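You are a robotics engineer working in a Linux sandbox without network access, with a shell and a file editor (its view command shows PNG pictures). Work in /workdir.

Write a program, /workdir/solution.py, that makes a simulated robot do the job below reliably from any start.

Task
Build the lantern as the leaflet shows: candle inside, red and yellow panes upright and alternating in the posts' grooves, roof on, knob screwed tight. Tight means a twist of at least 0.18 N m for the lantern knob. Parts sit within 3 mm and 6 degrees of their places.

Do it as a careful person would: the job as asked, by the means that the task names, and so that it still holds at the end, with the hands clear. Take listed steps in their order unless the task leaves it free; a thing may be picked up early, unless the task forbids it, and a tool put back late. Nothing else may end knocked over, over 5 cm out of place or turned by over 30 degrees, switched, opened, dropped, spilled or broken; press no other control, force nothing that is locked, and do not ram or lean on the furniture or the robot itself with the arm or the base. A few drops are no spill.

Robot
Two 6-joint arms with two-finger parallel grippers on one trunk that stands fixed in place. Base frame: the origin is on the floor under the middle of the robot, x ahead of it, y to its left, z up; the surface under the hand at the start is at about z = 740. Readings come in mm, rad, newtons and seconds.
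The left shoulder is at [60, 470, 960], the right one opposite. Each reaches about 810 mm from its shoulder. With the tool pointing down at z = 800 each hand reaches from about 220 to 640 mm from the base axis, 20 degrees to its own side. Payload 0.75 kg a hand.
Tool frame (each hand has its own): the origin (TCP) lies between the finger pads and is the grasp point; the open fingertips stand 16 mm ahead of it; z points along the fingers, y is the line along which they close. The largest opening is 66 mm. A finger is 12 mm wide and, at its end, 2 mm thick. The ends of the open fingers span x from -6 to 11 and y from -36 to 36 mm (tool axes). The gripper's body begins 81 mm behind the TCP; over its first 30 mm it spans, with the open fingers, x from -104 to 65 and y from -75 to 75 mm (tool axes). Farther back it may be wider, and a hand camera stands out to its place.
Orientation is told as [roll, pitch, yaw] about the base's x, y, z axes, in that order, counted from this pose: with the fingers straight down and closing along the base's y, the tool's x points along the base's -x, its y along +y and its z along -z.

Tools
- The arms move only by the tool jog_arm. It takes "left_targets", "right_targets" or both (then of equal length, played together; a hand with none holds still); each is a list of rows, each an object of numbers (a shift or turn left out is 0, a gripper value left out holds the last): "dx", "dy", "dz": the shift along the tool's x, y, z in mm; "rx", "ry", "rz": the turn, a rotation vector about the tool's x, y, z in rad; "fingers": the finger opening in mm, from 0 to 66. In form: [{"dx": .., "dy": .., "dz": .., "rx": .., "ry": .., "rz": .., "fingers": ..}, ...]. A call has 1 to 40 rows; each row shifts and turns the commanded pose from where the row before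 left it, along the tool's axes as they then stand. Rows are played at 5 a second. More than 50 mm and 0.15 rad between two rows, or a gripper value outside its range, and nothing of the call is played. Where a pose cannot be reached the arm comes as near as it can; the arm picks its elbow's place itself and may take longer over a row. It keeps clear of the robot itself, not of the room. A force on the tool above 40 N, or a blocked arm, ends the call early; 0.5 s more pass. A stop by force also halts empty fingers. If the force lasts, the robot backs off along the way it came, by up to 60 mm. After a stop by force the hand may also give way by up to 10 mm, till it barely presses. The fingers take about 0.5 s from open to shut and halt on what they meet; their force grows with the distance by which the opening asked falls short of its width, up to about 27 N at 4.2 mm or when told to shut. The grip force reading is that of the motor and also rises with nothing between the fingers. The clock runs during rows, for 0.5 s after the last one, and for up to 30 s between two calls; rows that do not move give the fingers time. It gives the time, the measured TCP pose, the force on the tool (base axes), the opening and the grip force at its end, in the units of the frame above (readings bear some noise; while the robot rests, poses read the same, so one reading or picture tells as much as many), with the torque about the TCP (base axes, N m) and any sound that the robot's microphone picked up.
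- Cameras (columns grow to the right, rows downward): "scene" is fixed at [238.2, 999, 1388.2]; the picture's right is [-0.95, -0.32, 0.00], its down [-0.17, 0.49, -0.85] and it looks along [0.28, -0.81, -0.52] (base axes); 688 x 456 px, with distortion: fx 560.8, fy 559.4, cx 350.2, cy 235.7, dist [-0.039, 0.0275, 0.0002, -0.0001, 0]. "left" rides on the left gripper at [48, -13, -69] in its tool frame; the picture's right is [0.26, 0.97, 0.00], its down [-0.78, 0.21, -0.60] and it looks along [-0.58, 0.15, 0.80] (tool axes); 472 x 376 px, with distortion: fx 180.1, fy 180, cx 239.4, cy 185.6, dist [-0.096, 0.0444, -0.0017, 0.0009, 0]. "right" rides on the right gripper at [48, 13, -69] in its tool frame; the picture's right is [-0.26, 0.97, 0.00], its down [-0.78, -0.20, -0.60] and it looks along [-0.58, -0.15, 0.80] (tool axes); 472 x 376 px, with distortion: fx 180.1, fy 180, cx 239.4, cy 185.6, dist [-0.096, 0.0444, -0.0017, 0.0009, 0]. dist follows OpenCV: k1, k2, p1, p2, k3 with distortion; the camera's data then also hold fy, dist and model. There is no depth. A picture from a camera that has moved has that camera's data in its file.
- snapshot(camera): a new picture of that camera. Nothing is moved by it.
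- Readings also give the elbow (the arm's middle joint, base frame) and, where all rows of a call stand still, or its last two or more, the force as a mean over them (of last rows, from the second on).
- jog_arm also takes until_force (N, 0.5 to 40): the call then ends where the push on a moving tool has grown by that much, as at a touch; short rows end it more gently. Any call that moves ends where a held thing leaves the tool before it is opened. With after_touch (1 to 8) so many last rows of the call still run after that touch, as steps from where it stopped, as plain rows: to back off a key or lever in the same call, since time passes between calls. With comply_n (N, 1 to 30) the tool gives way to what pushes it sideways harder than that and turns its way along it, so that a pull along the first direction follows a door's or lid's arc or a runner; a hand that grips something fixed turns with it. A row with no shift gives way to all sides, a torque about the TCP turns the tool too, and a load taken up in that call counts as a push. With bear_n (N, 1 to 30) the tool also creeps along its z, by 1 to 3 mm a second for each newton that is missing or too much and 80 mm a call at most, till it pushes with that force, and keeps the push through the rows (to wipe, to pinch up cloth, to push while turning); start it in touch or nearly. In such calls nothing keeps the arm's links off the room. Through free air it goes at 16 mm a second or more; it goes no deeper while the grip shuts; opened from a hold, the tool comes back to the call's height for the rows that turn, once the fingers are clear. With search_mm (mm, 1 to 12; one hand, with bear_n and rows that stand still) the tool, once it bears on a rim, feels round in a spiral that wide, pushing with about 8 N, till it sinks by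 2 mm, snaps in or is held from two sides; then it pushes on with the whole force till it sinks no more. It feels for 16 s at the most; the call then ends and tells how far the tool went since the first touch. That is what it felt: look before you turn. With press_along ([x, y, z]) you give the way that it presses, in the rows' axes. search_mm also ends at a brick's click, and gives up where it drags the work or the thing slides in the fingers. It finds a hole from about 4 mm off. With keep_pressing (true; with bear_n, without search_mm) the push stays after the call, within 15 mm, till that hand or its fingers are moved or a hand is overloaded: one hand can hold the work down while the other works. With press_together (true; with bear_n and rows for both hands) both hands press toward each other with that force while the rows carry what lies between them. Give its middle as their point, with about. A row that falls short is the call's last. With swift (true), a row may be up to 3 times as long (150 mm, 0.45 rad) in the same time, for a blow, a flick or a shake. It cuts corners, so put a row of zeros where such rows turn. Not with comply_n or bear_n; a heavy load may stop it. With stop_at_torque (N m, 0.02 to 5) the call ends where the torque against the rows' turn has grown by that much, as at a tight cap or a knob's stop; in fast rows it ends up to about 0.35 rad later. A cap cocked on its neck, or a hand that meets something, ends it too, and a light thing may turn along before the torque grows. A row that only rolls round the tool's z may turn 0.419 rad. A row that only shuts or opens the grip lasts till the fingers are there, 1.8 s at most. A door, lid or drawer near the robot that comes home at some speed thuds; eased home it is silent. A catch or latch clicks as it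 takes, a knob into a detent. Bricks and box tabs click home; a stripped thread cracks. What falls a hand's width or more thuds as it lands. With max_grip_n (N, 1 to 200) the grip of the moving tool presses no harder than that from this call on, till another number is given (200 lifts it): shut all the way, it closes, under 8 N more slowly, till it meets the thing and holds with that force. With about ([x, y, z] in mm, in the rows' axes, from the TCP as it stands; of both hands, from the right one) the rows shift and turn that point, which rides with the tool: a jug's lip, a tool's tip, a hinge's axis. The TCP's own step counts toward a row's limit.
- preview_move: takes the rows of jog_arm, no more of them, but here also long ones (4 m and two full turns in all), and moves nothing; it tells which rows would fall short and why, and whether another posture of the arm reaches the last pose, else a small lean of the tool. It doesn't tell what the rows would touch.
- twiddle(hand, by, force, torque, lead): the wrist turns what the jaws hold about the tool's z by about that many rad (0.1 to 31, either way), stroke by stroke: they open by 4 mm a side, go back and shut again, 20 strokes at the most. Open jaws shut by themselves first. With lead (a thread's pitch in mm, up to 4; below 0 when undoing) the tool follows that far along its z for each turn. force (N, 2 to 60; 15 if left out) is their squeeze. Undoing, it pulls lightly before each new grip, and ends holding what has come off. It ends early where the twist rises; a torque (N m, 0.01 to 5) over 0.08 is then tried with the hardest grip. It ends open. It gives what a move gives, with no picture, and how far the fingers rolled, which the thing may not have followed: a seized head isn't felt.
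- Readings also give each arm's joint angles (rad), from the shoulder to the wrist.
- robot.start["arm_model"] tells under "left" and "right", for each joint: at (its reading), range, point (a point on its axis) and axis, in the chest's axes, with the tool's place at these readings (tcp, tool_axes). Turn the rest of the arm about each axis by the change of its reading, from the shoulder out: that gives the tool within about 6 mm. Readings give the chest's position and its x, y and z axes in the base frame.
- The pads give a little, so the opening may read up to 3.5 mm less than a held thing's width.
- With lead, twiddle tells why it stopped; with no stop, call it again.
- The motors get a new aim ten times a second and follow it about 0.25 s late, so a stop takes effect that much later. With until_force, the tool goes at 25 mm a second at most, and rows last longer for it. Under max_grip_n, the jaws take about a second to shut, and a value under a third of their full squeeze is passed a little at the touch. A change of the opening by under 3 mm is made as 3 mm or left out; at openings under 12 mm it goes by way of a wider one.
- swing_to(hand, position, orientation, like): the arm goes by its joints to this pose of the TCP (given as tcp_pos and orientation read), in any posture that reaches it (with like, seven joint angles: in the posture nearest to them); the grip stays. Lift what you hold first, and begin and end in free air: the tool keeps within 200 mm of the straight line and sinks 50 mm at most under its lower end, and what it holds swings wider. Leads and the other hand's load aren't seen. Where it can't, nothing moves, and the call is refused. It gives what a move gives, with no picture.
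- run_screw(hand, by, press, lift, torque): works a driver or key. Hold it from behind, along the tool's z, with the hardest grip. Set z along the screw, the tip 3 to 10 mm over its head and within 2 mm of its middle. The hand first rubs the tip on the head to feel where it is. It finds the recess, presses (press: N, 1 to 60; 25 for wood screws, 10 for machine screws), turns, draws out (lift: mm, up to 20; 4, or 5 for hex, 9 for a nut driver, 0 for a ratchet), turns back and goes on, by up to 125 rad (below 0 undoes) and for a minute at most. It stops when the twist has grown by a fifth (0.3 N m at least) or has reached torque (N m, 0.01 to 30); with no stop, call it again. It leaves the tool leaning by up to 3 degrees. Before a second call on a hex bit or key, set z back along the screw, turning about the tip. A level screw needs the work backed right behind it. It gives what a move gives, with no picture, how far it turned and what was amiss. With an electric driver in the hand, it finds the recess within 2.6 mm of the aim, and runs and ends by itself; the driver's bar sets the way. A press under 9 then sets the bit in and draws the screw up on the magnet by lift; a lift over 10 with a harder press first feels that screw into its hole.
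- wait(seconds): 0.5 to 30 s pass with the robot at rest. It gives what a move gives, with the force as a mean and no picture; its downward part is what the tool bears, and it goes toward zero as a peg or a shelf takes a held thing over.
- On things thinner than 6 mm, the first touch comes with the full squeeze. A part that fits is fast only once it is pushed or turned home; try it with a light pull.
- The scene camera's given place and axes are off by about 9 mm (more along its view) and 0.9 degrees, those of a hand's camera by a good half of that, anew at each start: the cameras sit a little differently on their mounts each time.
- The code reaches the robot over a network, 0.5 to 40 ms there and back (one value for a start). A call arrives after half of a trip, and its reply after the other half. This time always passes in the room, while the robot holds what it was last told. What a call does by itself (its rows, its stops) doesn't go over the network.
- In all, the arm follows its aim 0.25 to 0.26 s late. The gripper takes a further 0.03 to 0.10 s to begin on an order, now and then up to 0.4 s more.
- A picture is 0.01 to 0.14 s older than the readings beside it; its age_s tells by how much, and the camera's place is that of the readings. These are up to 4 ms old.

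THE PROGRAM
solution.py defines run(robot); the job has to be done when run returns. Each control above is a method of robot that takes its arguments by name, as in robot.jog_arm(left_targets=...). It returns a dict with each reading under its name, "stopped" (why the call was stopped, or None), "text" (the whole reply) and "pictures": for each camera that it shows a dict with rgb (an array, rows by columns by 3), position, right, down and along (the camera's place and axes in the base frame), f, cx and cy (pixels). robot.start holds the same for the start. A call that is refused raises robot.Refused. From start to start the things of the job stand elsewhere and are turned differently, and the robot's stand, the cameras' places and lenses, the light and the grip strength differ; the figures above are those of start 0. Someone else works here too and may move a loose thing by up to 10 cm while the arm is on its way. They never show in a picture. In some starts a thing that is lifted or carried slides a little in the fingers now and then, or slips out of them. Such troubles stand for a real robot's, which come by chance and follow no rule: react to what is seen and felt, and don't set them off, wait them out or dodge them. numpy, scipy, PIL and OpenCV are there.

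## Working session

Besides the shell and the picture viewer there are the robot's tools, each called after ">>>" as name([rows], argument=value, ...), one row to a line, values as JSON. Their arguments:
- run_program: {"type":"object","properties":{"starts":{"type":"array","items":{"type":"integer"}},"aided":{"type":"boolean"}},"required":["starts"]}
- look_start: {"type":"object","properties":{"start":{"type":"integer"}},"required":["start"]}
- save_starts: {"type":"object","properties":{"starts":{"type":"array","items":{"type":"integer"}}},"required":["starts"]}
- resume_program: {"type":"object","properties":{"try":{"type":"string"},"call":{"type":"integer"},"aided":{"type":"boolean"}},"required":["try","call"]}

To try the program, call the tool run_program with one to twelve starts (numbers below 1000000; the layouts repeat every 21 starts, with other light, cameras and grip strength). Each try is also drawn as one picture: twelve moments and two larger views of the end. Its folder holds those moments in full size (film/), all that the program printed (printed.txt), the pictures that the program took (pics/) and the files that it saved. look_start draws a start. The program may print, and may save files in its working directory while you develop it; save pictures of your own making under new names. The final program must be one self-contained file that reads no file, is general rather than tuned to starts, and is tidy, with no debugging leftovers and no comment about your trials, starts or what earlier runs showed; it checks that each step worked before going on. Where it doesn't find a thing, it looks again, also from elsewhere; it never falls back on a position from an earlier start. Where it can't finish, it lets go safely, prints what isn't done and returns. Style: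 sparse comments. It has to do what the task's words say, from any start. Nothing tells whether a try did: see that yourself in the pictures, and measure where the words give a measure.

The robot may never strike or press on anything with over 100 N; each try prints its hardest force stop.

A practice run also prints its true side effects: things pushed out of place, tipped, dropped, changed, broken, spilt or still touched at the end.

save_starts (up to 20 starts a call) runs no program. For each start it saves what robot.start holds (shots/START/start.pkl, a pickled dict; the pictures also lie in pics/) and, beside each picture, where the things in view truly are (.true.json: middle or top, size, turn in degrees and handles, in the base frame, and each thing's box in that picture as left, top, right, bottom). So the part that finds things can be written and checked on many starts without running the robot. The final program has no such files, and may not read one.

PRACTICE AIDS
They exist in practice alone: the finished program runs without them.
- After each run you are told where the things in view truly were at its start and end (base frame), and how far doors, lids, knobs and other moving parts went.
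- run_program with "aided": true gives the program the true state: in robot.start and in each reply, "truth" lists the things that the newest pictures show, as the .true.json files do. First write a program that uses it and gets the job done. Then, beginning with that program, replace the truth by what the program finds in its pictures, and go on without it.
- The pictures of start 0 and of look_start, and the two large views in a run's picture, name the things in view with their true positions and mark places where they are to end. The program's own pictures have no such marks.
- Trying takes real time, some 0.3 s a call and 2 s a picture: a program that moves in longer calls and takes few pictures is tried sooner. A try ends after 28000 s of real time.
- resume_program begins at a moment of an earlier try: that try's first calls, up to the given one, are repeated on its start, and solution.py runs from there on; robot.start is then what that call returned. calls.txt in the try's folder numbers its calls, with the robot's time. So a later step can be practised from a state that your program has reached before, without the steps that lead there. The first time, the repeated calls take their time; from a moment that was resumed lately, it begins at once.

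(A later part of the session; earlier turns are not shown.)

```bash
cd /workdir && cat src/d_arm.py src/e_space.py
```

```text
# ---------------------------------------------------------------- the arms

UPPER_ARM, FOREARM, HAND = np.array([59.55, 0, 300.0]), 300.0, 199.7
FRICTION = np.array([3.3, 11, 7, 1.5, 1.5, 5]) * 1e-3
LADEN_FRICTION, LADEN_SAG = np.array([[1, 1.6, 1.7, 1, 1, 1], [1, 2.1, 1.9, 4.5, 3.5, 1]])
JITTER = np.array([1.2, 1.5, 1.8, 2.5, 2.5, 2.5]) * 1e-3
LOW = np.array([-3.0, -1.7, .3, -3.0, .1, -2.95])
HIGH = np.array([3.0, 1.205, 2.9, 3.0, 2.14, 2.95])
PINCH, TIP = np.array([[3.5, 0, 10], [3.5, 0, 16]])


def within_limits(q):
    return ((q > LOW) & (q < HIGH)).all()


def balls(lo, hi, r):
    """Rows of x, y, z and radius that fill a box."""
    counts = np.ceil((np.subtract(hi, lo) - 2 * r) / (1.4 * r) - .01).astype(int) + 1
    X = grid(*[np.linspace(a + r, b - r, n) if n > 1 else [(a + b) / 2] for a, b, n in zip(lo, hi, counts)])
    return np.c_[X, np.full(len(X), r)]


def finger_balls(z):
    x0, x1, y0, y1 = (np.interp(z, (-85, -48, -14, 16), v) for v in (
        (-26, -26, -12, -1.4), (36, 26, 14.4, 8.5), (0, 5, 3, 0), (26, 31, 14.8, 2.4)))
    r = (y1 - y0) / 2
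    return [(x, y0 + r, z, r) for x in np.linspace(x0 + r, x1 - r, 3)]


FINGER_BALLS = np.vstack([finger_balls(z) for z in (14.5, 9, 2, -7, -18, -31, -46, -66)])
HAND_BALLS = np.vstack([
    balls((-31, -78, -103), (38, 78, -78), 12.5), balls((-36, -30, -205), (33, 30, -100), 30),
    balls((-109, -27, -138), (-50, 27, -78), 14), balls((34, -26, -90), (68, 26, -59), 12), (0, 0, -HAND, 48)])


def hand_balls(opening):
    finger = FINGER_BALLS + [0, opening / 2, 0, 0]
    return np.vstack([finger, finger * [1, -1, 1, 1], HAND_BALLS])


class Camera:
    """A camera on a hand or in the room, with the unknown error of its mount."""

    def __init__(self, belief, name, arm, told, sigma):
        self.belief, self.name, self.arm, self.mount = belief, name, arm, told
        belief.reset(name + ' camera', sigma)

    def pose(self):
        d = self.belief[self.name + ' camera']
        T = self.mount @ tf(d[:3], mat(d[3:]))
        return T if self.arm is None else self.arm.pose() @ T

    def names(self):
        return [self.name + ' camera'] + ([] if self.arm is None else self.arm.names())


class Arm:
    """One arm. Joint vectors are readings; poses are true ones, as far as the belief knows them."""

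    def __init__(self, robot, belief, name):
        self.robot, self.belief, self.name = robot, belief, name
        self.side = 1 if name == 'left' else -1
        self.signs = np.array([-self.side, 1, 1, -self.side, 1, -self.side])
        model, chest = robot.start['arm_model'][name], robot.start['chest position']
        self.shoulder = np.round(np.add(model['point'][1], chest))
        belief.reset(name + ' zeros', [.02, .012, .012, .06, .05, .06])
        belief.reset(name + ' stand', [9, 7, 4, .004, .004])
        self.command, self.lag, self.way, self.laden = None, np.zeros((2, 6)), np.zeros(6), False
        self.read(robot.start)
        told = View(robot.start['pictures'][name]).told
        self.camera = Camera(belief, name, self, inv(self.chain(self.q)) @ told, [4, 4, 8, .008, .008, .008])
        self.tips = {side: Body(belief, f'{name} finger {side}', FINGERTIPS[side]) for side in (1, -1)}

    def chain(self, q):
        upper = rz(q[0]) @ ry(q[1])
        fore = upper @ ry(q[2])
        R = fore @ rz(q[3]) @ ry(q[4]) @ rz(q[5])
        return tf(self.shoulder + upper @ UPPER_ARM + fore[:, 2] * FOREARM + R[:, 2] * HAND, R)

    def unchain(self, T):
        """The joint angles for a tool pose, or a stack of them, with the elbow up; NaN out of reach."""
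        x, y, z = (T[..., :3, 3] - T[..., :3, 2] * HAND - self.shoulder).T
        upper, crook = norm(UPPER_ARM), np.arctan2(UPPER_ARM[0], UPPER_ARM[2])
        cos = (x * x + y * y + z * z - upper ** 2 - FOREARM ** 2) / (2 * upper * FOREARM)
        bend, pan = np.arccos(np.where(cos > 1, np.nan, cos)), np.arctan2(y, x)
        slant = np.arctan2(np.hypot(x, y), z) + np.arctan2(upper * np.sin(bend), FOREARM + upper * np.cos(bend))
        X, Y, Z = T[..., 0, :3].T, T[..., 1, :3].T, T[..., 2, :3].T
        X, Y = X * np.cos(pan) + Y * np.sin(pan), Y * np.cos(pan) - X * np.sin(pan)
        X, Z = X * np.cos(slant) - Z * np.sin(slant), Z * np.cos(slant) + X * np.sin(slant)
        return np.array([pan, slant - bend - crook, bend + crook, np.arctan2(Y[2], X[2]),
                         np.arctan2(np.hypot(X[2], Y[2]), Z[2]), np.arctan2(Z[1], -Z[0])]).T

    def stand(self):
        d = self.belief[self.name + ' stand']
        return tf(self.shoulder + d[:3], rx(d[3]) @ ry(d[4])) @ tf(-self.shoulder)

    def pose_at(self, q):
        return self.stand() @ self.chain(q + self.belief[self.name + ' zeros'] + self.belief[self.name + ' jitter'])

    def pose(self):
        return self.pose_at(self.q)

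    def names(self):
        return [self.name + part for part in (' zeros', ' stand', ' jitter')]

    def solve(self, T):
        """The readings at which the tool truly has the pose T."""
        return self.unchain(inv(self.stand()) @ T) - self.belief[self.name + ' zeros'] - self.belief[self.name + ' jitter']

    def joints_for(self, T):
        q = self.solve(T)
        if not within_limits(q):
            raise Trouble(f'the {self.name} arm cannot reach a pose')
        return q

    def balls(self, q, T, opening, load=()):
        """The arm as balls in the room, with the points of a load given in the tool's frame."""
        B = np.vstack([hand_balls(opening), np.c_[np.reshape(load, (-1, 3)), np.zeros(len(load))]])
        elbow = self.shoulder + rz(q[0]) @ ry(q[1]) @ UPPER_ARM
        links = np.vstack([np.linspace(self.shoulder, elbow, 6), np.linspace(elbow, apply(T, (0, 0, -HAND)), 8)[1:-1]])
        return np.vstack([np.c_[apply(T, B[:, :3]), B[:, 3]], np.c_[links, np.full(len(links), 45)]])

    def read(self, reply):
        q = np.array(reply[self.name + '_joint angles'], float)[[0, 1, 3, 4, 5, 6]] * self.signs
        roll, pitch, yaw = reply[self.name + '_orientation']
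        other = self.unchain(tf(reply[self.name + '_tcp_pos'], rz(yaw) @ ry(pitch) @ rx(roll) @ DOWN))
        self.q = (q + other) / 2 if np.abs(other - q).max() < .008 else q
        self.opening = reply[self.name + '_grip_width']
        self.reply = reply
        self.belief.reset(self.name + ' jitter', JITTER)

    def sag(self, q):
        """How far each joint's aim has to lead for the arm's own weight and, when laden, that of the base."""
        upper, fore = np.sin(q[1] + .2), np.sin(q[1] + q[2])
        forearm = rz(q[0]) @ ry(q[1] + q[2])
        load = np.cross(self.chain(q)[:3, 2], -UP)
        pitch, roll, wrist = load @ forearm[:, 1], load @ forearm[:, 2], load @ (forearm @ rz(q[3]))[:, 1]
        own = -1e-3 * np.array([0, 14 * upper + 8 * fore + 3 * pitch, 13 * fore + 2 * pitch, 6 * roll, 6 * wrist, 0])
        return own * (LADEN_SAG if self.laden else 1)

    def aim_for(self, q, way):
        lag = np.where(way > 0, self.lag[0], np.where(way < 0, self.lag[1], self.lag.mean(0)))
        return q + self.sag(q) + way * FRICTION * (LADEN_FRICTION if self.laden else 1) + lag

    def take_over(self):
        """At the start and after a stop, gives the arm an aim that is known, close to where it stands."""
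        if self.command is not None:
            return
        self.command = self.q + self.sag(self.q)
        T = self.chain(self.command)
        like = np.insert(self.command * self.signs, 2, 0)
        with suppress(self.robot.Refused):
            self.read(self.robot.swing_to(
                hand=self.name, position=T[:3, 3].tolist(), like=like.tolist(),
                orientation=Rotation.from_matrix(T[:3, :3] @ DOWN).as_euler('xyz').tolist()))

    def send(self, aims, fingers=None, **options):
        """Plays a list of joint aims. Returns why it was stopped, if it was."""
        self.take_over()
        rows, last = [], self.command
        for aim in aims:
            A, B = self.chain(last), self.chain(aim)
            d = twist(A, B)
            count = int(max(norm(d[:3]) / 46, norm(d[3:]) / .14)) + 1
            for k in range(count):
                step = inv(self.chain(last + (aim - last) * k / count)) @ self.chain(last + (aim - last) * (k + 1) / count)
                rows.append(dict(zip(('dx', 'dy', 'dz', 'rx', 'ry', 'rz'), np.r_[step[:3, 3], rv(step[:3, :3])].tolist())))
            last = aim
        if fingers is not None:
            rows[0]['fingers'] = float(fingers)
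        self.command = last
        return self.play(rows, **options)

    def play(self, rows, **options):
        for k in range(0, len(rows), 40):
            reply = self.robot.jog_arm(**{self.name + '_targets': rows[k:k + 40]}, **options)
            self.read(reply)
            if reply['stopped'] or 'out of reach' in reply['text']:
                self.command = None
                return reply['stopped'] or 'out of reach'
        if 'bear_n' in options:
            self.command = None
        return None

    def roll(self, angle, step, **options):
        """Turns the hand about its own axis and nothing else."""
        self.take_over()
        count = int(abs(angle) / step) + 1
        self.command = self.command + [0, 0, 0, 0, 0, angle]
        self.way[5] = np.sign(angle)
        return self.play([{'rz': float(angle / count)}] * count, **options)

    def follow(self, path, fingers=None, learn=.3, **options):
        """Goes through a list of joint vectors, one a row, leading each joint by its friction."""
        aims, last, way = [], self.q, np.zeros(6)
        for k, q in enumerate(path):
            ahead = path[min(k + 1, len(path) - 1)] - last
            moving = np.abs(ahead) > 1.2e-3
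            way = np.where(moving, np.sign(ahead), way)
            last = np.where(moving, q, last)
            aims.append(self.aim_for(q, way))
        start, self.way = self.q, way
        stopped = self.send(aims, fingers, **options)
        if learn and not stopped:
            miss = np.clip(path[-1] - self.q, -.01, .01) * (np.abs(self.q - start) > 3e-3)
            self.lag += learn * miss * np.array([way > 0, way < 0])
        return stopped

    def move(self, poses, step=30, **options):
        """Goes straight from pose to pose, slowing down at the last."""
        line = [self.pose()]
        for T in poses:
            start, d = line[-1], twist(line[-1], T)
            count = int(max(norm(d[:3]) / step, norm(d[3:]) / .13)) + 1
            line += [between(start, T, (k + 1) / count) for k in range(count)]
        line[-1:] = [between(*line[-2:], share) for share in (.7, .92, 1)]
        path = [*np.clip(self.solve(np.array(line[1:-1])), LOW, HIGH), self.joints_for(line[-1])]
        if not np.abs(np.diff([self.q, *path], axis=0)).max() < .6:
            raise Trouble(f'the wrist of the {self.name} arm would flip')
        return self.follow(path, **options)

    def settle(self, T, point=(0, 0, 0), within=1.0, tries=9, height=2.0):
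        """Nudges the tool until its point lies within so many mm, sideways, of where the pose T has it."""
        self.take_over()
        goal = self.joints_for(T)
        for attempt in range(tries):
            miss = apply(self.pose_at(goal), point) - apply(self.pose(), point)
            gap, slant = goal - self.q, norm(twist(self.pose(), self.pose_at(goal))[3:])
            if max(norm(miss[:2]) / within, abs(miss[2]) / height, slant / .015) < max(attempt / 3, 1):
                return True
            way = np.sign(gap) * (np.abs(gap) > np.array([1, 2, 2.5, 1.5, 2, 5]) * 1e-3)
            aim = np.where(way == 0, self.command,
                           np.where(way == self.way, self.command + .8 * gap, self.aim_for(goal - .2 * gap, way)))
            self.way = np.where(way == 0, self.way, way)
            if self.send([aim]):
                break
        return False

    def grip(self, opening):
        self.take_over()
        return self.send([self.command] * 3, opening)

    def push(self):
        return self.reply[self.name + '_wrist_force'][2]

    def torque(self):
        return self.reply[self.name + '_moment'][2]
# ---------------------------------------------------------------- keeping clear

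def strain(q):
    """How awkward a posture is: stretched out, or near a wrist's limit or dead point."""
    _, shoulder, elbow, swivel, pitch, roll = q.T
    excess = [shoulder - .9, 8 * (shoulder - 1.11), .95 - elbow, .7 - pitch, 3 * (.35 - pitch), pitch - 1.65, abs(roll) - 2.5]
    cost = ((np.maximum(excess, 0) / .3) ** 2).sum(0)
    fine = ((q > [-2, -1.5, .45, -2.4, .2, -2.82]) & (q < [2, 1.175, 2.75, 2.4, 2, 2.82])).all(-1)
    return np.where(fine, cost + (swivel / 1.8) ** 2 + (roll / 4) ** 2, np.inf)


def station(T):
    """A tool pose as the wrist's place and three angles."""
    return np.r_[apply(T, (0, 0, -HAND)), lean_of(T)]


def station_pose(s):
    return leaning(s[:3], *s[3:]) @ lift(HAND)


def steps(a, b):
    return np.linspace(a, b, int(np.abs((b - a) / [.04, .04, .05, .08, .08, .12]).max()) + 2)[1:]


class Space:
    """The things round one arm, as they stand now."""

    def __init__(self, cell, arm, ignore=(), alone=False):
        self.arm = arm
        wall = np.array([[-1, 0, 0], UP]), np.array([-240, TABLE_Z + ROD_TOP] if cell.span is None else [-cell.wall(), 1150])
        planes = [(UP[None], np.array([TABLE_Z])), wall]
        planes += [(solid.normals, solid.offsets) for solid in STAND.solids]
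        other = cell.other(arm)
        for body in cell.placed():
            T = body.pose()
            if body.root().holder is not arm and body.root() not in ignore and body not in ignore:
                for solid in body.shape.solids:
                    normals = solid.normals @ T[:3, :3].T
                    planes.append((normals, solid.offsets + normals @ T[:3, 3]))
        self.normals, self.offsets = (np.concatenate(v) for v in zip(*planes))
        self.starts = np.cumsum([0] + [len(offsets) for _, offsets in planes[:-1]])
        self.other = None if alone else other.balls(other.q, other.pose(), other.opening)

    def gaps(self, B):
        gaps = np.maximum.reduceat(self.normals @ B[:, :3].T - self.offsets[:, None], self.starts).min(0)
        if self.other is not None:
            gaps = np.minimum(gaps, (cdist(B[:, :3], self.other[:, :3]) - self.other[:, 3]).min(1))
        return gaps - B[:, 3]

    def room(self, T, B):
        return self.gaps(np.c_[apply(T, B[:, :3]), B[:, 3]]).min()

    def tightness(self, postures, poses, opening, wish=14):
        room = np.inf
        for q, T in zip(postures, poses):
            B = self.arm.balls(q, T, opening)
            gaps = self.gaps(B)
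            if gaps.min() < .5:
                return np.inf
            room = min(room, gaps[B[:, 3] > 8].min())
        return (1.5 * max(1 - room / wish, 0)) ** 2

    def ranked(self, ways, opening, extra=0.0, limit=np.inf):
        """Yields (cost, index), easiest first, for those ways (a few poses each) that the hand can pass."""
        postures = self.arm.solve(ways.reshape(-1, 4, 4))
        costs = strain(postures).reshape(ways.shape[:2]).max(1) + extra
        postures = postures.reshape(*ways.shape[:2], 6)
        smooth = np.abs(np.diff(postures, axis=1)).max((1, 2)) < 1.2
        queue = sorted((costs[k], k, False) for k in np.flatnonzero(smooth & (costs < limit)))
        while queue and queue[0][0] < limit:
            cost, k, checked = heappop(queue)
            if checked:
                yield cost, k
            else:
                heappush(queue, (cost + self.tightness(postures[k], ways[k], opening), k, True))


class Route:
    """The search for a free way between two postures. On a level way the tool keeps its tilt."""

    def __init__(self, space, opening, load, level=False):
        self.space, self.arm, self.opening, self.load, self.level = space, space.arm, opening, load, level

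    def balls(self, q):
        return self.arm.balls(q, self.arm.pose_at(q), self.opening, self.load)

    def room(self, q):
        return self.space.gaps(self.balls(q)).min()

    def height(self, q):
        return station(self.arm.pose_at(q))[2] - self.arm.shoulder[2]

    def free(self, way, *ends):
        """Whether the way gains room as it leaves its ends, and keeps it."""
        ends = [(self.balls(q), self.room(q)) for q in ends]
        for q in [*way[::4], *way]:
            B = self.balls(q)
            due = min(14, *[room - 1.5 + .15 * norm(B[:, :3] - end[:, :3]).max() for end, room in ends])
            if self.space.gaps(B).min() < due:
                return False
        return True

    def rungs_above(self, q):
        """Postures a little higher than q, the best first; drawn inward where the arm's reach ends."""
        s = station(self.arm.pose_at(q))
        out, length = s[:3] - self.arm.shoulder + 20 * UP, norm(s[:3] - self.arm.shoulder) + .4 * self.level
        lengths = sorted({max(length, 555 if self.level else 585), max(length, 585)})
        for longest, side in product(lengths, [np.zeros(2), *ring(8, 8)]):
            xy = (out[:2] + side) * min(np.sqrt(longest ** 2 - out[2] ** 2) / norm(out[:2] + side), 1)
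            exact = self.arm.solve(station_pose(np.r_[self.arm.shoulder + [*xy, out[2]], s[3:]]))
            rung = np.clip(exact, LOW + .02, HIGH - .02)
            if np.abs(rung - q).max() < .5 and not (self.level and norm(rung - exact) > 0):
                yield rung, .1 * norm(side) + (longest > lengths[0])
        if not self.level:
            for bend in (0, .04):
                yield q + [0, -.035 - bend / 2, bend, 0, 0, 0], 1.0

    def ladder(self, q):
        """Postures above one another that give way to things, and the heights of their wrists."""
        rungs, heights, least = [q], [self.height(q)], min(self.room(q) - 1.5, 6)
        while heights[-1] < 400 and len(rungs) < 40:
            most, best = least, None
            for q, cost in self.rungs_above(rungs[-1]):
                room = min(self.room(q), self.room((q + rungs[-1]) / 2) + 1, 16) - cost
                if room > most:
                    most, best = room, q
                if most >= 15:
                    break
            if best is None:
                break
            rungs.append(best)
            heights.append(max(heights[-1], self.height(best)))
        return rungs, heights

    def bridge(self, a, b, detour):
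        if not self.level:
            middle = np.clip((a + b) / 2 + detour * [.2, .2, .25, .5, .4, .3], LOW + .15, HIGH - .15)
            return np.vstack([steps(a, middle), steps(middle, b)])
        A, B = station(self.arm.pose_at(a)), station(self.arm.pose_at(b))
        B[3] = A[3] + min(wrap(B[3] - A[3]) + np.array([-2, 0, 2]) * np.pi,
                          key=lambda spin: abs(spin + (b - a) @ [-1, 0, 0, .5, 0, 1]))
        t = np.linspace(0, 1, int(norm((B - A) / [15, 15, 15, .05, .05, .05])) + 8)[1:, None]
        S = A + t * (B - A) + np.sin(np.pi * t) * detour * [70, 70, 0, .5, 0, 0]
        way = self.arm.solve(np.array([station_pose(s) for s in S]))
        return way if within_limits(way) and np.abs(np.diff([a, *way, b], axis=0)).max() < .3 else None

    def find(self, start, goal, attempts):
        (up, ups), (down, downs) = self.ladder(start), self.ladder(goal)
        rng, floor = np.random.default_rng(0), max(ups[0], downs[0])
        heights = [-np.inf, min(ups[0], downs[0]) + 60, *np.arange(floor, max(ups[-1], downs[-1]) + 40, 40)]
        # If a stretched, laden arm starts its shoulder and its elbow at once, their friction reads as a collision.
        head_start = 2 if self.level and start[2] < 1.15 else 0
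        for attempt in range(attempts):
            height = heights[attempt % len(heights)]
            i = min(max(np.searchsorted(ups, height), head_start), len(up) - 1)
            j = min(np.searchsorted(downs, height), len(down) - 1)
            bridge = self.bridge(up[i], down[j], rng.normal(0, min(attempt // len(heights) / 4, 1.3), 6))
            if bridge is not None and self.free(bridge, up[i], down[j]):
                return np.array([*up[:i + 1], *bridge, *down[:j][::-1]])
        return None

    def pace(self, way):
        """Spreads a way over rows, slower near things and at its ends."""
        B = np.array([self.balls(q) for q in way])
        length = norm(np.diff(B[..., :3], axis=0)).max(1)
        gone = np.cumsum(length) - length / 2
        room = np.array([self.space.gaps(b).min() for b in B])
        speed = np.minimum(.4 * (room[1:] + room[:-1]), 8 + .5 * np.minimum(2 * gone, length.sum() - gone))
        rows = np.maximum(length / np.clip(speed, 9, 25 if self.level else 46), norm(np.diff(way, axis=0)) / .14)
        clock = np.r_[0, np.cumsum(rows + 1e-6)]
        return np.array([np.interp(np.linspace(0, clock[-1], int(clock[-1]) + 2)[1:], clock, q) for q in way.T]).T
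```

```bash
cd /workdir && cat src/f_cell.py src/g_plans.py
```

```text
# ---------------------------------------------------------------- the work place

ON_TABLE = np.array([1, 1, 0, 0, 0, .007])
IN_HAND = np.array([.8, .15, .8, .005, .02, .01])
SEATED = np.array([.2, .2, .2, .006, .006, .015])


class Cell:
    """The robot and everything on the table."""

    def __init__(self, robot):
        self.robot, self.belief = robot, Belief()
        self.left, self.right = self.arms = [Arm(robot, self.belief, name) for name in ('left', 'right')]
        self.overview = View(robot.start['pictures']['scene'])
        self.scene = Camera(self.belief, 'scene', None, self.overview.told, [7, 7, 12, .014, .014, .014])
        self.bodies, self.span, self.tried, self.alarms, self.mishaps = [], None, [], [], Counter()
        self.base, self.roof = self.body('base', BASE), self.body('roof', ROOF)
        self.candle, self.knob = self.body('candle', CANDLE), self.body('knob', KNOB)
        self.post_rack, self.pane_rack = self.body('post rack', POST_RACK), self.body('pane rack', PANE_RACK)
        self.posts = [self.body(f'post {k}', POST) for k in range(6)]
        self.panes = [self.body(f'pane {k}', PANES[ANY]) for k in range(6)]
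        for post, (x, y) in zip(self.posts, grid((25, -25), (-55, 0, 55))):
            post.put(self.post_rack, tf((x, y, 22)), [.2, .2, 0, .005, .005, .02])
        for pane, (y, x) in zip(self.panes, grid((-32, 32), (-93, 0, 93))):
            pane.put(self.pane_rack, tf((x, y, 8), rx(.052)), [.4, .3, 0, .012, .002, .005])

    def body(self, name, shape):
        self.bodies.append(Body(self.belief, name, shape))
        return self.bodies[-1]

    def placed(self):
        return [b for b in self.bodies if b.root().seat is not None]

    def other(self, arm):
        return self.right if arm is self.left else self.left

    def held(self, arm):
        return next((b for b in self.bodies if b.holder is arm), None)

    def bulk(self, body, frame):
        """The points of a thing and of what it bears, in a frame."""
        return np.vstack([np.zeros((0, 3))] + [apply(inv(frame) @ b.pose(), b.shape.points)
                                               for b in self.placed() if body in (b, b.root())])

    @contextmanager
    def supposing(self, places):
        """Lets things be elsewhere for a while: places maps each to its (holder, seat)."""
        before = {body: (body.holder, body.seat) for body in places}
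        try:
            for body, (holder, seat) in places.items():
                body.holder, body.seat = holder, seat @ inv(body.local()) @ body.seat
            yield
        finally:
            for body, (holder, seat) in before.items():
                body.holder, body.seat = holder, seat

    def reach(self, arm, xy):
        return norm(np.asarray(xy)[..., :2] - arm.shoulder[:2])

    def wall(self):
        """Behind the parts stand the leaflet and the stores."""
        return self.span[1, 0] + 60

    def within_bounds(self, X):
        """Which points are over the part of the table that is in use."""
        low, high = self.span + [[-50, -150], [90, 200]]
        return ((X[..., :2] > low) & (X[..., :2] < high)).all(-1)

    def floor_gaps(self, points, ignore):
        """How far points on the table are from the things that stand on it."""
        gaps = np.full(points.shape[:-1], 500.0)
        for body in self.placed():
            if body.holder is None and body not in ignore:
                sides = ConvexHull(apply(body.pose(), body.shape.corners)[:, :2]).equations
                gaps = np.minimum(gaps, (points @ sides[:, :2].T + sides[:, 2]).max(-1))
        return gaps

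    def picture(self, camera):
        view = View(self.robot.snapshot(camera=camera.name)['pictures'][camera.name])
        view.camera, view.reading, view.T = camera, camera.arm and camera.arm.reply, camera.pose()
        return view

    def mask_hands(self, view):
        for arm in self.arms:
            if arm is view.camera.arm:
                view.hide([(FINGERS[side], arm.pose() @ tf((0, side * arm.opening / 2, 0))) for side in (1, -1)])
            else:
                view.hide_balls(arm.balls(arm.q, arm.pose(), arm.opening))

    def find_fingers(self, arm, view):
        for side, tip in arm.tips.items():
            tip.put(arm, tf((0, side * arm.opening / 2, 0)), [0, .1, 0, 0, 0, 0])
        absorb(self.belief, view, arm.camera, arm.tips.values(), [])

    def take_in(self, view, bodies=None):
        """Learns from a picture, which may be an earlier one."""
        arm = view.camera.arm
        now = arm and arm.reply
        for body in self.bodies:
            body.fit, body.points = 0.0, 0
        if view.reading is not now:
            arm.read(view.reading)
        absorb(self.belief, view, view.camera, self.placed() if bodies is None else bodies, self.placed())
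        if view.reading is not now:
            arm.read(now)
        return view

    def look(self, arm, bodies=None, fingers=False):
        view = self.picture(arm.camera)
        if fingers:
            self.find_fingers(arm, view)
        self.mask_hands(view)
        self.belief.loosen(arm.name + ' zeros', [3e-4] * 6)
        return self.take_in(view, bodies)

    def look_around(self, bodies=None):
        view = self.picture(self.scene)
        self.mask_hands(view)
        return self.take_in(view, bodies)

    def doubt(self, body, scale=1.0):
        """Allows for the thing having shifted since it was last seen."""
        root = body.root()
        if root.holder is None:
            root.loosen(ON_TABLE * scale, tf(root.middle()))
        else:
            root.loosen(IN_HAND * scale, root.holder.pose() @ tf(PINCH))

    def showing(self, root):
        """How well, and at how many points, a thing and all that it bears fit the last picture."""
        family = [b for b in self.placed() if root in (b, b.root())]
        points = sum(b.points for b in family)
        return sum(b.fit * b.points for b in family) / max(points, 1), points

    def sight(self, arm, *bodies, scale=1.0, without=None, aside=False):
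        """Measures things in a new picture, and aside in one of the scene camera too.

        It allows for a small shift or, if that fits clearly better, for a larger one."""
        views = [self.look_around([]), self.look(arm, [])] if aside else [self.look(arm, [])]
        belief, x, P, tries = self.belief, self.belief.x, self.belief.P, []
        for wider in (scale, 5):
            belief.x, belief.P, fits = x.copy(), P.copy(), []
            for body in bodies:
                self.doubt(body, wider)
            for view in views:
                self.take_in(view, [b for b in self.placed() if b is not without])
                fits += [fit for fit, points in (self.showing(b.root()) for b in bodies) if points >= 10]
            worth = np.mean(fits or [1]) - .12 * len(tries)
            tries.append((worth, belief.x, belief.P, {b: (b.fit, b.points) for b in self.bodies}))
            print('    sight', [b.name for b in bodies], wider, np.round(fits, 2)) if len(tries) > 1 or worth < .75 or aside else None  #dev
            if worth > .75:
                break
        _, belief.x, belief.P, fits = max(tries, key=first)
        for body in self.bodies:
            body.fit, body.points = fits[body]
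        for body in [*(b.root() for b in bodies), *bodies]:
            fit, points = self.showing(body)
            least = .55 if body.holder is None and body in (self.candle, self.knob) else .3
            if fit < least and points >= 25 and body.root().holder is None:
                raise Lost(body)
        return views

    def watch(self):
        """Checks in the scene camera that nothing on the table has been moved."""
        x, P = self.belief.x.copy(), self.belief.P.copy()
        things = [b for b in self.bodies if b.holder is None]
        for body in things:
            self.doubt(body, 2)
        self.look_around([b for b in self.placed() if b not in self.panes])
        self.belief.x, self.belief.P = x, P
        print('    watch', ' '.join(f'{b.name[:6]}:{self.showing(b)[0]:.2f}/{self.showing(b)[1]}' for b in things), [f'{b.name}:{b.fit:.2f}/{b.points}' for b in self.bodies if b.points >= 10 and b.fit < .5])  #dev
        for body in things:
            fit, points = self.showing(body)
            if fit < .55 and points >= 25 and all(norm(body.middle() - place) > 12 for place in self.alarms):
                self.alarms.append(body.middle())
                raise Lost(body)

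    def wedged(self, pane, views):
        """Whether a pane pushes one of its posts aside, as it does when it has missed the groove."""
        x, P = self.belief.x.copy(), self.belief.P.copy()
        posts = sorted(self.posts, key=lambda post: norm(post.middle() - pane.middle()))[:2]
        for post in posts:
            post.loosen([0, 0, 0, .035, .035, .05], post.pose())
        for view in views:
            self.take_in(view, [b for b in self.placed() if b not in self.panes])
        leans = [POST_TOP * post.pose()[:2, 2] @ unit((post.middle() - pane.middle())[:2]) for post in posts if post.seen()]
        print('    lean', np.round(leans, 1))  #dev
        self.belief.x, self.belief.P = x, P
        return max(leans, default=0) > 5.5

    def in_seat(self, body, seat):
        return norm(body.local()[:3, 3] - seat[:3, 3]) < (2.6 if body is self.roof else 4)

    def park(self, arm):
        T = leaning((330, arm.side * 520, 1050), 0, 0)
        if norm(arm.pose()[:3, 3] - T[:3, 3]) > 40:
            self.go(arm, T, make_way=False)

    def stand_back(self):
        """Parks the empty hands; one may have to wait for the other."""
        for arm in (self.left, self.right, self.left):
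            with suppress(*SETBACKS, self.robot.Refused):
                if self.held(arm) is None:
                    self.park(arm)

    def go(self, arm, T, opening=None, level=False, make_way=True):
        load, arm.laden = self.bulk(self.held(arm), arm.pose()), self.base.holder is arm
        route, goal = Route(Space(self, arm), max(opening or 0, arm.opening), load, level), arm.joints_for(T)
        way = route.find(arm.q, goal, 40 if make_way else 300) if route.room(goal) > 0 or not make_way else None
        if way is not None:
            return self.moved(arm, arm.follow(route.pace(way), opening))
        if not make_way:
            raise Trouble(f'the {arm.name} arm finds no free way')
        if self.held(self.other(arm)) is None:
            self.park(self.other(arm))
        self.go(arm, T, opening, level, False)

    def move(self, arm, *poses, step=15, learn=.3):
        arm.laden = self.base.holder is arm
        self.moved(arm, arm.move(poses, step, learn=learn))

    def moved(self, arm, stopped):
        body = self.held(arm)
        if body and not body.grasp.hold.fits(arm.opening):
            raise Lost(body)
        if stopped:
            raise Trouble(f'the {arm.name} arm was stopped: {stopped}')
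# ---------------------------------------------------------------- choosing how to carry a thing

class Hold:
    """A way to pinch a thing: the tool's pose in the thing's frame. Only a final hold serves to put it down."""

    def __init__(self, point, heading, tilt, width, cost=0.0, final=True, short=0.0):
        self.pose = leaning(point, heading, np.radians(tilt)) @ tf(-PINCH - short * UP)
        self.tilt, self.width, self.cost, self.final = tilt, width, cost, final
        self.opening = min(width + 20 - 2 * short, 66)

    def fits(self, opening):
        return max(self.width - 4.5, .7) < opening < self.width + 3.5

    def balls(self, opening):
        B = hand_balls(opening)
        return np.c_[apply(self.pose, B[:, :3]), B[:, 3]]


class Handling:
    """The holds for a kind of thing, which looks the same after each of so many equal turns.

    The rescues are further holds with which to pick it up after a fall."""

    def __init__(self, holds, spins, level=False, rescues=()):
        self.holds, self.spins, self.level, self.rescues = holds, turns(spins), level, list(rescues)

    @lru_cache(None)
    def passes(self, given):
        """The (cost, hold, spin) with which the other hand can take the thing over."""
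        options, A = [], given.balls(given.width)
        for hold in () if self.level else self.holds:
            B = np.vstack([hold.balls(hold.width), hold.balls(hold.opening)])
            for spin in self.spins[::max(len(self.spins) // 8, 1)]:
                gaps = cdist(A[:, :3], apply(spin, B[:, :3])) - A[:, 3:] - B[:, 3]
                fingers, hands = gaps.min(), gaps[np.ix_(A[:, 3] > 11, B[:, 3] > 11)].min()
                if fingers > 5 and hands > 20:
                    options.append((hold.cost + (max(45 - hands, 0) / 25) ** 2 + (max(11 - fingers, 0) / 3) ** 2, hold, spin))
        return options


class Grasp:
    """One hand's turn at a thing. If it takes over from the other hand, meeting is where that one holds it."""

    def __init__(self, arm, hold, spin):
        self.arm, self.hold, self.spin, self.meeting = arm, hold, spin, None


class Plan:
    def __init__(self, cost, body, grasps, target=None):
        self.cost, self.body, self.grasps, self.target = cost, body, grasps, target

    def __lt__(self, other):
        return self.cost < other.cost


def cheapest(plans):
    return min((plan for plan in plans if plan), default=None)


def axis_holds(height, width, tilts, headings=(0,), **options):
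    return [Hold((0, 0, height), heading, tilt, width, cost, **options)
            for tilt, cost in tilts.items() for heading in headings]


BASE_HANDLING = Handling(axis_holds(
    ROD_TOP - 26, 6, {0: .3, -15: .2, 20: .5, -30: 0, -45: 0, -60: .3, -75: 1, 40: 1.5, 60: 2.5, 75: 3},
    circle(3) / 6), 6, level=True)
ROOF_HANDLING = Handling(axis_holds(
    47, 34, {0: 0, -15: .4, 15: .4, -30: 1, 30: 1, -42: 2, 42: 2}, circle(3) / 6), 6, level=True)
CANDLE_HANDLING = Handling(
    axis_holds(36, 32, {60: .3, 72: .6}) + axis_holds(28, 32, {60: .6, 72: .9})
    + axis_holds(58, 32, {sign * tilt: tilt / 150 for tilt in (0, 25, 42, 48, 54, 60, 66, 72) for sign in (1, -1)}), 72,
    rescues=[hold for height in (10, 28, 58) for hold in axis_holds(
        height, 32, dict.fromkeys((90, -90, 115, -115, 135, -135, 180)[:4 if height > 10 else 7], 1), final=False)])
KNOB_HANDLING = Handling(
    [Hold((-PINCH[0], 0, 10), 0, 0, 28)]
    + axis_holds(9, 28, {90: 0, -90: 0, 110: .3, -110: .3, 130: .8, -128: .8, 70: .5, -70: .5, 180: 0}, final=False)
    + axis_holds(9, 28, {sign * tilt: 2 for tilt in (60, 80, 100, 120, 140) for sign in (1, -1)}, final=False, short=3.5)
    + axis_holds(11, 28, {25: .3, -25: .3, 45: .6, -38: .6}, final=False), 48)
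POST_HANDLING = Handling(
    [Hold((0, 0, POST_TOP - 18), np.pi / 2 + k * SIXTH, tilt, 18, (tilt / 25) ** 2 + (k % 3 > 0))
     for k in range(6) for tilt in (0, -15, 15, -30, 30)]
    + axis_holds(20, 18, {90: 2, -90: 2, 125: 2, -125: 2}, np.pi / 2 + circle(6), final=False), 1,
    rescues=[Hold((0, 0, height), k * SIXTH / 2, tilt, 18 if k % 2 else 20, abs(height - 50) / 40 + abs(abs(tilt) - 90) / 50, False)
             for k in range(12) for height in (14, 50, 72, 98) for tilt in (90, -90, 65, -65, 115, -115, 135, -135, 45, -45)])
PANE_TOP_HOLDS = [Hold((3, 0, PANE_HEIGHT - 16), heading, tilt, 3, cost) for heading, tilt, cost in (
    (0, 0, 0), (0, -12, 0), (0, -25, .6), (0, -38, 1.5), (np.pi, 22, .6), (np.pi, 35, 1.2))]
PANE_HANDLING = Handling(PANE_TOP_HOLDS + [
    Hold((-19, 0, height), heading, tilt, 3, cost, final=False) for heading, tilt, height, cost in (
        (0, 78, 72, 0), (0, 70, 70, .3), (0, 85, 78, .3), (0, 60, 70, .6), (0, 45, 85, 1),
        (np.pi, -60, 80, .5), (np.pi, -45, 85, .8))], 2,
    rescues=[Hold((0, -5 - abs(abs(tilt) - 90) / 14, height), np.sign(tilt) * np.pi / 2, tilt, PANE_WIDTH,
                  abs(height - 45) / 40 + abs(abs(tilt) - 90) / 20, False)
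             for height in (12, 30, 54, 96) for tilt in (90, -90, 70, -70, 110, -110, 50, -50, 130, -130)]
    + [Hold((x, 0, height), 0, tilt, 3, 1, False) for x, height, tilt in (
        (0, 16, 180), (0, 16, 150), (0, 16, -150), (-19, 25, 90), (19, 25, -90), (-19, 25, 125), (19, 25, -125))])

MEETING_TURNS = Rotation.from_euler('yxz', grid(circle(16), (-.35, 0, .35), (-.5, 0, .5))).as_matrix()
MEETING_PLACES = grid((330, 400, 470), (-110, 0, 110), (960, 1040))


def taking(G):
    return np.stack([G @ lift(-50), G @ lift(-22), G, lift(25) @ G], -3)


def placing(G, entry):
    return np.stack([lift(entry + 20) @ G, lift(entry / 2) @ G, G, G @ lift(-35)], -3)


class Planner(Rescue):
    def first_grasps(self, space, body, handling):
        if body.holder is space.arm:
            yield Plan(0, body, [body.grasp])
        holds = handling.holds + (handling.rescues if body.holder is None and body.tumbled else [])
        for hold in () if body.holder in self.arms else holds:
            G = body.pose() @ handling.spins @ hold.pose
            slope = np.abs(G[:, 2, 1])
            options = space.ranked(taking(G), hold.opening, np.where(slope > .45, np.inf, hold.cost + 6 * slope))
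            open_above = ((cost, k) for cost, k in options
                          if all(space.room(lift(h) @ G[k], HAND_BALLS) > 4 for h in (12, 36, 48, 60, 75)))
            for cost, k in islice(open_above, 6 if handling.level else 1):
                yield Plan(cost + self.mishaps[space.arm, hold], body, [Grasp(space.arm, hold, handling.spins[k])])

    def meeting(self, spaces, body, giver, taker):
        """The (cost, pose) of the thing in the air at which it passes most easily from hand to hand."""
        tools = {giver.arm: giver.hold.pose, taker.arm: taker.spin @ taker.hold.pose}
        across = apply(tools[self.left], (0, 0, -HAND)) - apply(tools[self.right], (0, 0, -HAND))
        R = MEETING_TURNS @ Rotation.align_vectors([(0, 1, 0)], [across])[0].as_matrix()
        M = np.tile(np.eye(4), (len(MEETING_PLACES), len(R), 1, 1))
        M[..., :3, :3], M[..., :3, 3] = R, MEETING_PLACES[:, None] - R @ giver.hold.pose[:3, 3]
        M = M.reshape(-1, 4, 4)
        guess, best = (1 - M[:, 2, 2]) / 2, (np.inf, None)
        ways = {arm: np.stack([M @ G @ lift(-55), M @ G], 1) for arm, G in tools.items()}
        postures = {arm: arm.solve(way.reshape(-1, 4, 4)).reshape(-1, 2, 6) for arm, way in ways.items()}
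        for Q in postures.values():
            guess = guess + np.maximum(strain(Q[:, 0]), strain(Q[:, 1]))
        for k in np.argsort(guess)[:60]:
            if guess[k] >= best[0] - .2:
                break
            if spaces[giver.arm].gaps(np.pad(apply(M[k], body.shape.points), ((0, 0), (0, 1)))).min() > 25:
                cost = guess[k] + sum(spaces[arm].tightness(postures[arm][k], ways[arm][k], 45, 30) for arm in tools)
                best = min(best, (cost, M[k]), key=first)
        return best

    def can_carry(self, space, body, grasp, target, entry):
        G = body.pose() @ grasp.spin @ grasp.hold.pose
        start = G if body.holder is grasp.arm else lift(25) @ G
        ends = grasp.arm.solve(np.array([start, lift(entry + 20) @ target @ grasp.hold.pose]))
        route = Route(space, grasp.hold.width, self.bulk(body, G), level=True)
        return np.isfinite(ends).all() and route.find(*ends, 25) is not None

    def choose(self, bodies, handling, targets, entry=None, costs=0.0):
        """The easiest plan to bring one of some like things to one of the targets, if need be from hand to hand.

        With an entry the targets are seats that begin to engage at that height, else places on the table."""
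        without = {body: {arm: Space(self, arm, [body], alone=True) for arm in self.arms} for body in [None, *bodies]}
        queue = sorted(plan for space in without[None].values() for body in bodies
                       for plan in self.first_grasps(space, body, handling))
        done, best = set(), Plan(np.inf, None, [])
        while queue and queue[0].cost < best.cost - .2:
            plan = heappop(queue)
            body, last, after = plan.body, plan.grasps[-1], without[plan.body]
            if (last.arm, last.hold) in done:
                continue
            if len(plan.grasps) > 1 and last.meeting is None:
                more, last.meeting = self.meeting(after, body, plan.grasps[-2], last)
                heappush(queue, Plan(plan.cost + more, body, plan.grasps))
                continue
            if not handling.level:
                done.add((last.arm, last.hold))
            if last.hold.final or entry is None:
                ways = placing(np.array(targets) @ last.hold.pose, entry or 10)
                for cost, k in after[last.arm].ranked(ways, last.hold.width + 12, plan.cost + costs, best.cost):
                    if not handling.level or self.can_carry(after[last.arm], body, last, targets[k], entry or 10):
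                        best = Plan(cost, body, plan.grasps, targets[k])
                        break
            for cost, hold, spin in handling.passes(last.hold) if len(plan.grasps) < 3 else ():
                taker = Grasp(self.other(last.arm), hold, spin)
                heappush(queue, Plan(plan.cost + 3 + cost + self.mishaps[taker.arm, hold], body, plan.grasps + [taker]))
        return best if best.grasps else None
```

```bash
cd /workdir && cat src/h_skills.py
```

```text
# ---------------------------------------------------------------- taking and placing

SEARCH = [(0, 0), (0, 0), (0, 1.5), (0, -1.5), (1.5, 0), (-1.5, 0), (0, 0)]


class Hands(Planner):
    plan = None

    def take(self, body, grasp):
        arm, hold = grasp.arm, grasp.hold

        def back(distance):
            return body.pose() @ grasp.spin @ hold.pose @ lift(-distance)

        self.go(arm, back(50), hold.opening)
        self.sight(arm, body.root())
        self.move(arm, back(24))
        self.sight(arm, body.root())
        if hold.width > 55:
            # There is little room between the fingers, and little height to grip.
            self.move(arm, back(9), step=6)
            self.sight(arm, body)
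            arm.settle(back(7), PINCH, .7)
            self.move(arm, back(-2.5), step=4, learn=0)
        else:
            self.move(arm, back(0), step=9)
            arm.settle(back(0), PINCH, 1.2)
        st(arm, 'at ' + body.name, back(0))  #dev
        arm.grip(0)
        st(arm, 'shut', back(0))  #dev
        if not hold.fits(arm.opening):
            raise Trouble(f'the fingers did not close on the {body.name}') if body.holder in self.arms else Lost(body)
        if body.holder not in self.arms:
            body.home = body.holder, body.seat
        off = inv(back(0) @ tf(PINCH)) @ arm.pose() @ tf(PINCH)
        off = tf(off[:3, 3] * [1, 0, 1], ry(rv(off[:3, :3])[1]))
        body.put(arm, inv(hold.pose @ tf(PINCH) @ off @ tf(-PINCH)))
        body.grasp, body.shape = Grasp(arm, hold, np.eye(4)), CANDLE if body is self.candle else body.shape
        self.doubt(body)

    def way_out(self, body):
        """How far a thing has to be lifted straight up."""
        if body is self.base:
            return 25
        X = apply(inv(self.base.pose()) @ body.pose(), body.shape.corners)
        off_centre = norm(X.mean(0)[:2])
        top = ROD_TOP if off_centre < 8 else DECK + POST_TOP if off_centre < POST_RING and body in self.panes else 0
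        return max(25, top + 15 - X[:, 2].min())

    def fetch(self, plan):
        """Picks a thing up and passes it on until the last hand of the plan has it."""
        body, arm, self.plan = plan.body, plan.grasps[0].arm, plan
        print('fetch', body.name, f'{plan.cost:.1f}', '>'.join(f'{g.arm.name[0]}{g.hold.tilt}' for g in plan.grasps), plan.target[:3, 3].round())  #dev
        if len(plan.grasps) == 1:
            self.park(self.other(arm))
        if body.holder is not arm:
            height = self.way_out(body)
            self.take(body, plan.grasps[0])
            self.move(arm, lift(height) @ arm.pose(), step=8, learn=0)
        for grasp in plan.grasps[1:]:
            self.go(arm, grasp.meeting @ inv(body.local()))
            self.sight(arm, body)
            self.take(body, grasp)
            self.withdraw(arm, 55)
            arm = grasp.arm
        return arm

    def withdraw(self, arm, distance=35):
        arm.grip(min(arm.opening + 14, 66))
        for T in (arm.pose() @ lift(-distance), lift(distance) @ arm.pose(), arm.pose() @ lift(-20)):
            with suppress(Trouble):
                return self.move(arm, T, step=12)

    def set_down(self, arm, T, level=False):
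        body = self.held(arm)
        self.go(arm, lift(30) @ T @ inv(body.local()), level=level)
        self.sight(arm, body)
        self.move(arm, lift(-9 if arm.laden else -1) @ T @ inv(body.local()), step=5, learn=0)
        body.put(None, T)
        self.doubt(body, 2)
        self.withdraw(arm)
        self.sight(arm, body)

    def drag(self, body):
        """Presses the fingertips on a fallen part and slides it toward a place where a hand can take it."""
        X, middle, options, ways, costs = apply(body.pose(), body.shape.points), body.middle(), [], [], []
        top = middle + UP * (200 - cast([(body.shape, body.pose())], middle + 200 * UP, -UP[None])[0][0])
        touches = [[leaning(top + 2.5 * UP, heading, tilt * share) @ tf(-TIP) for share in (1, ease)]
                   for heading, tilt, ease in grid(circle(24), np.radians([0, -20, 20, -35, 40, -48, 48, 55]), (1, .7))]
        for way, length in product(ring(1, 12), (50, 100, 150)):
            path = X[:, :2] + np.linspace(0, length, 8)[:, None, None] * way
            gaps = self.floor_gaps(path, [body]).min(1)
            if gaps[1:].min() > min(gaps[0], 4) and (path[-1].min(0) > self.span[0] - 10).all():
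                reach = min(self.reach(arm, middle[:2] + length * way) for arm in self.arms)
                for G, E in touches:
                    E = tf((*length * way, 0)) @ E
                    ways.append([lift(35) @ G, G, E, lift(35) @ E])
                    costs.append(max(reach - 500, 0) / 8 + max(60 - gaps[-1], 0) / 8 + length / 100)
        for arm in self.arms if ways else ():
            ranked = Space(self, arm, [body], alone=True).ranked(np.array(ways), 0, np.array(costs))
            options += [(cost, arm, ways[k]) for cost, k in islice(ranked, 1)]
        if not options:
            raise Trouble(f'the {body.name} lies out of reach')
        _, arm, (before, start, end, after) = min(options, key=first)
        print('drag', body.name, arm.name, start[:3, 3].round(), end[:3, 3].round(), np.degrees(lean_of(start)).round())  #dev
        self.park(self.other(arm))
        self.go(arm, before, 40)
        self.sight(arm, body)
        start, end = (tf(body.middle() - middle - 8 * UP) @ G for G in (start, end))
        arm.grip(0)
        self.move(arm, start, step=6, learn=0)
        self.moved(arm, arm.move([end], 6, learn=0, bear_n=5, press_along=(-arm.pose()[2, :3]).tolist()))
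        self.move(arm, after, step=9)
        body.put(None, tf(end[:3, 3] - start[:3, 3]) @ body.pose())
        raise Lost(body)

    def inspect(self, arm, G):
        """Measures how the held thing sits in the fingers, close to the tool pose G where two cameras see it well."""
        body, space, best = self.held(arm), Space(self, arm), (np.inf, G)
        scene = [(b.shape, b.pose()) for b in self.placed() if b is not body] + [(STAND, np.eye(4))]
        eye, load = (inv(arm.pose()) @ arm.camera.pose())[:3, 3], self.bulk(body, arm.pose())
        around = apply(body.local(), body.shape.corners[:, None] + grid(*[(-9, 9)] * 3)).reshape(-1, 3)
        around = around[::len(around) // 50 | 1]
        for shift in sorted(grid(*[np.arange(-240, 241, 40)] * 2, (0, 50, 100)), key=norm):
            T, cost = tf(shift) @ G, norm(shift) / 250
            q = arm.solve(T)
            if cost >= best[0] or not strain(q) < 4:
                continue
            B, X = arm.balls(q, T, arm.opening, load), apply(T, around)
            cost += 3 * (1 - self.overview.sees_past(np.vstack([B[B[:, 3] > 0], space.other]), X).mean())
            if cost < best[0] and space.gaps(B).min() > 15:
                for weight, place in ((6, apply(T, eye)), (2, self.overview.T[:3, 3])):
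                    cost += weight * (cast(scene, place, X - place)[0] < 1e8).mean()
                best = min(best, (cost, T), key=first)
        self.go(arm, best[1])
        return self.sight(arm, body, aside=True)

    def find_front(self, arm):
        """Shows a post that has tumbled to the cameras from all sides, to tell which of its faces is the gold one."""
        post, gold = self.held(arm), np.zeros(6)
        headings = [leaning((400, arm.side * 200, 1050), heading, 0) for heading in arm.side * np.array([0, -2, 1.6, -1])]
        for G in headings:
            gold += gold_faces(self.inspect(arm, G), post)
            print('    gold', gold.round(2))  #dev
            if np.diff(np.sort(gold))[-1] > .35 and gold.max() > .15:
                break
        post.put(arm, post.local() @ turns(6)[gold.argmax()])
        self.doubt(post)
        post.grasp.hold = min(POST_HANDLING.holds, key=lambda hold: norm(rv((post.local() @ hold.pose)[:3, :3])))
        post.tumbled = False

    def offset(self, body, seat):
        """Where the end of a part that goes in first is from its place in a seat."""
        tip = np.array([0, 0, -TENON if body in self.posts else 0])
        return apply(inv(self.base.pose() @ seat) @ body.pose(), tip) - tip

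    def push_home(self, arm, seat, entry):
        """Lowers the held part into its seat in the base; it begins to engage at the height entry."""
        body = self.held(arm)
        slender = body in self.posts + self.panes

        def tool(height, shift=(0, 0)):
            return self.base.pose() @ seat @ tf((*shift, height)) @ inv(body.local())

        def sinks(height, shift):
            for more in (0, 4, 8):
                self.move(arm, tool(height - more, shift), step=2.5, learn=0)
                if body is self.knob and self.offset(body, seat)[2] > height + 3:
                    for angle in np.copysign(1.5, arm.q[5]) * np.array([-1, 1]):
                        self.moved(arm, arm.roll(angle, .2))
                sp(self, body, seat, 'tried')  #dev
                *aside, lag = self.offset(body, seat) - [*shift, height]
                if lag < 3 or norm(aside) > 4 or arm.push() > 6.5:
                    break
            return lag < 3 and norm(aside) < 4

        for shift in SEARCH:
            if slender:
                self.inspect(arm, tool(entry + 20))
                sp(self, body, seat, 'inspected')  #dev
            self.go(arm, tool(entry + 20), level=body is self.roof)
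            for attempt in range(3):
                self.sight(arm, self.base, *[body] * (not slender), scale=.1 if attempt else 1,
                           without=slender and body, aside=body is self.roof)
                self.move(arm, *[tool(entry + 18, shift)] * (attempt > 0), tool(entry + 6, shift), step=6, learn=.6)
                sp(self, body, seat, f'over {shift}')  #dev
                if norm(self.offset(body, seat)[:2] - shift) < 1.3:
                    break
            if all(sinks(height, shift) for height in (entry - 6, entry - 12) if height > 0):
                break
            self.move(arm, tool(entry + 20, shift), step=6, learn=0)
        else:
            raise Trouble(f'the {body.name} does not go in')
        goals = ((-3, 3), (-8, 5.5))
        if body in self.panes:
            # A pane slides the last bit by itself, so the fingers can stay off the posts.
            space = Space(self, arm)
            height = next((h for h in range(3, 21, 3) if space.room(tool(h), hand_balls(arm.opening + 14)) > 3.5), 21)
            goals = ((height, 28),)
        for height, enough in goals:
            self.move(arm, tool(height), step=9, learn=0)
            sp(self, body, seat, 'home')  #dev
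            *aside, height = self.offset(body, seat)
            if height < enough and norm(aside) < 7:
                return
        raise Trouble(f'the {body.name} sticks')

    def insert(self, arm, seat, entry):
        body = self.held(arm)
        try:
            self.push_home(arm, seat, entry)
        except Trouble:
            *aside, height = self.offset(body, seat)
            if norm(aside) > 8 or height > entry + 5:
                raise
            if not body.missing:
                self.move(arm, lift(entry + 15 - height) @ arm.pose(), step=6, learn=0)
                raise
            # It has slipped from the fingers over its seat, and may well have slid home.
            body.missing = False
        body.put(self.base, seat, SEATED * 8)
        self.withdraw(arm)
        views = self.sight(arm, body)
        print('   seated', body.name, self.offset(body, seat).round(1), f'{body.fit:.2f}/{body.points}')  #dev
        askew = body.seen() and not self.in_seat(body, seat) and body is not self.knob
        if askew or body in self.panes and self.wedged(body, views):
            raise Lost(body)
        body.put(self.base, seat, SEATED)
```

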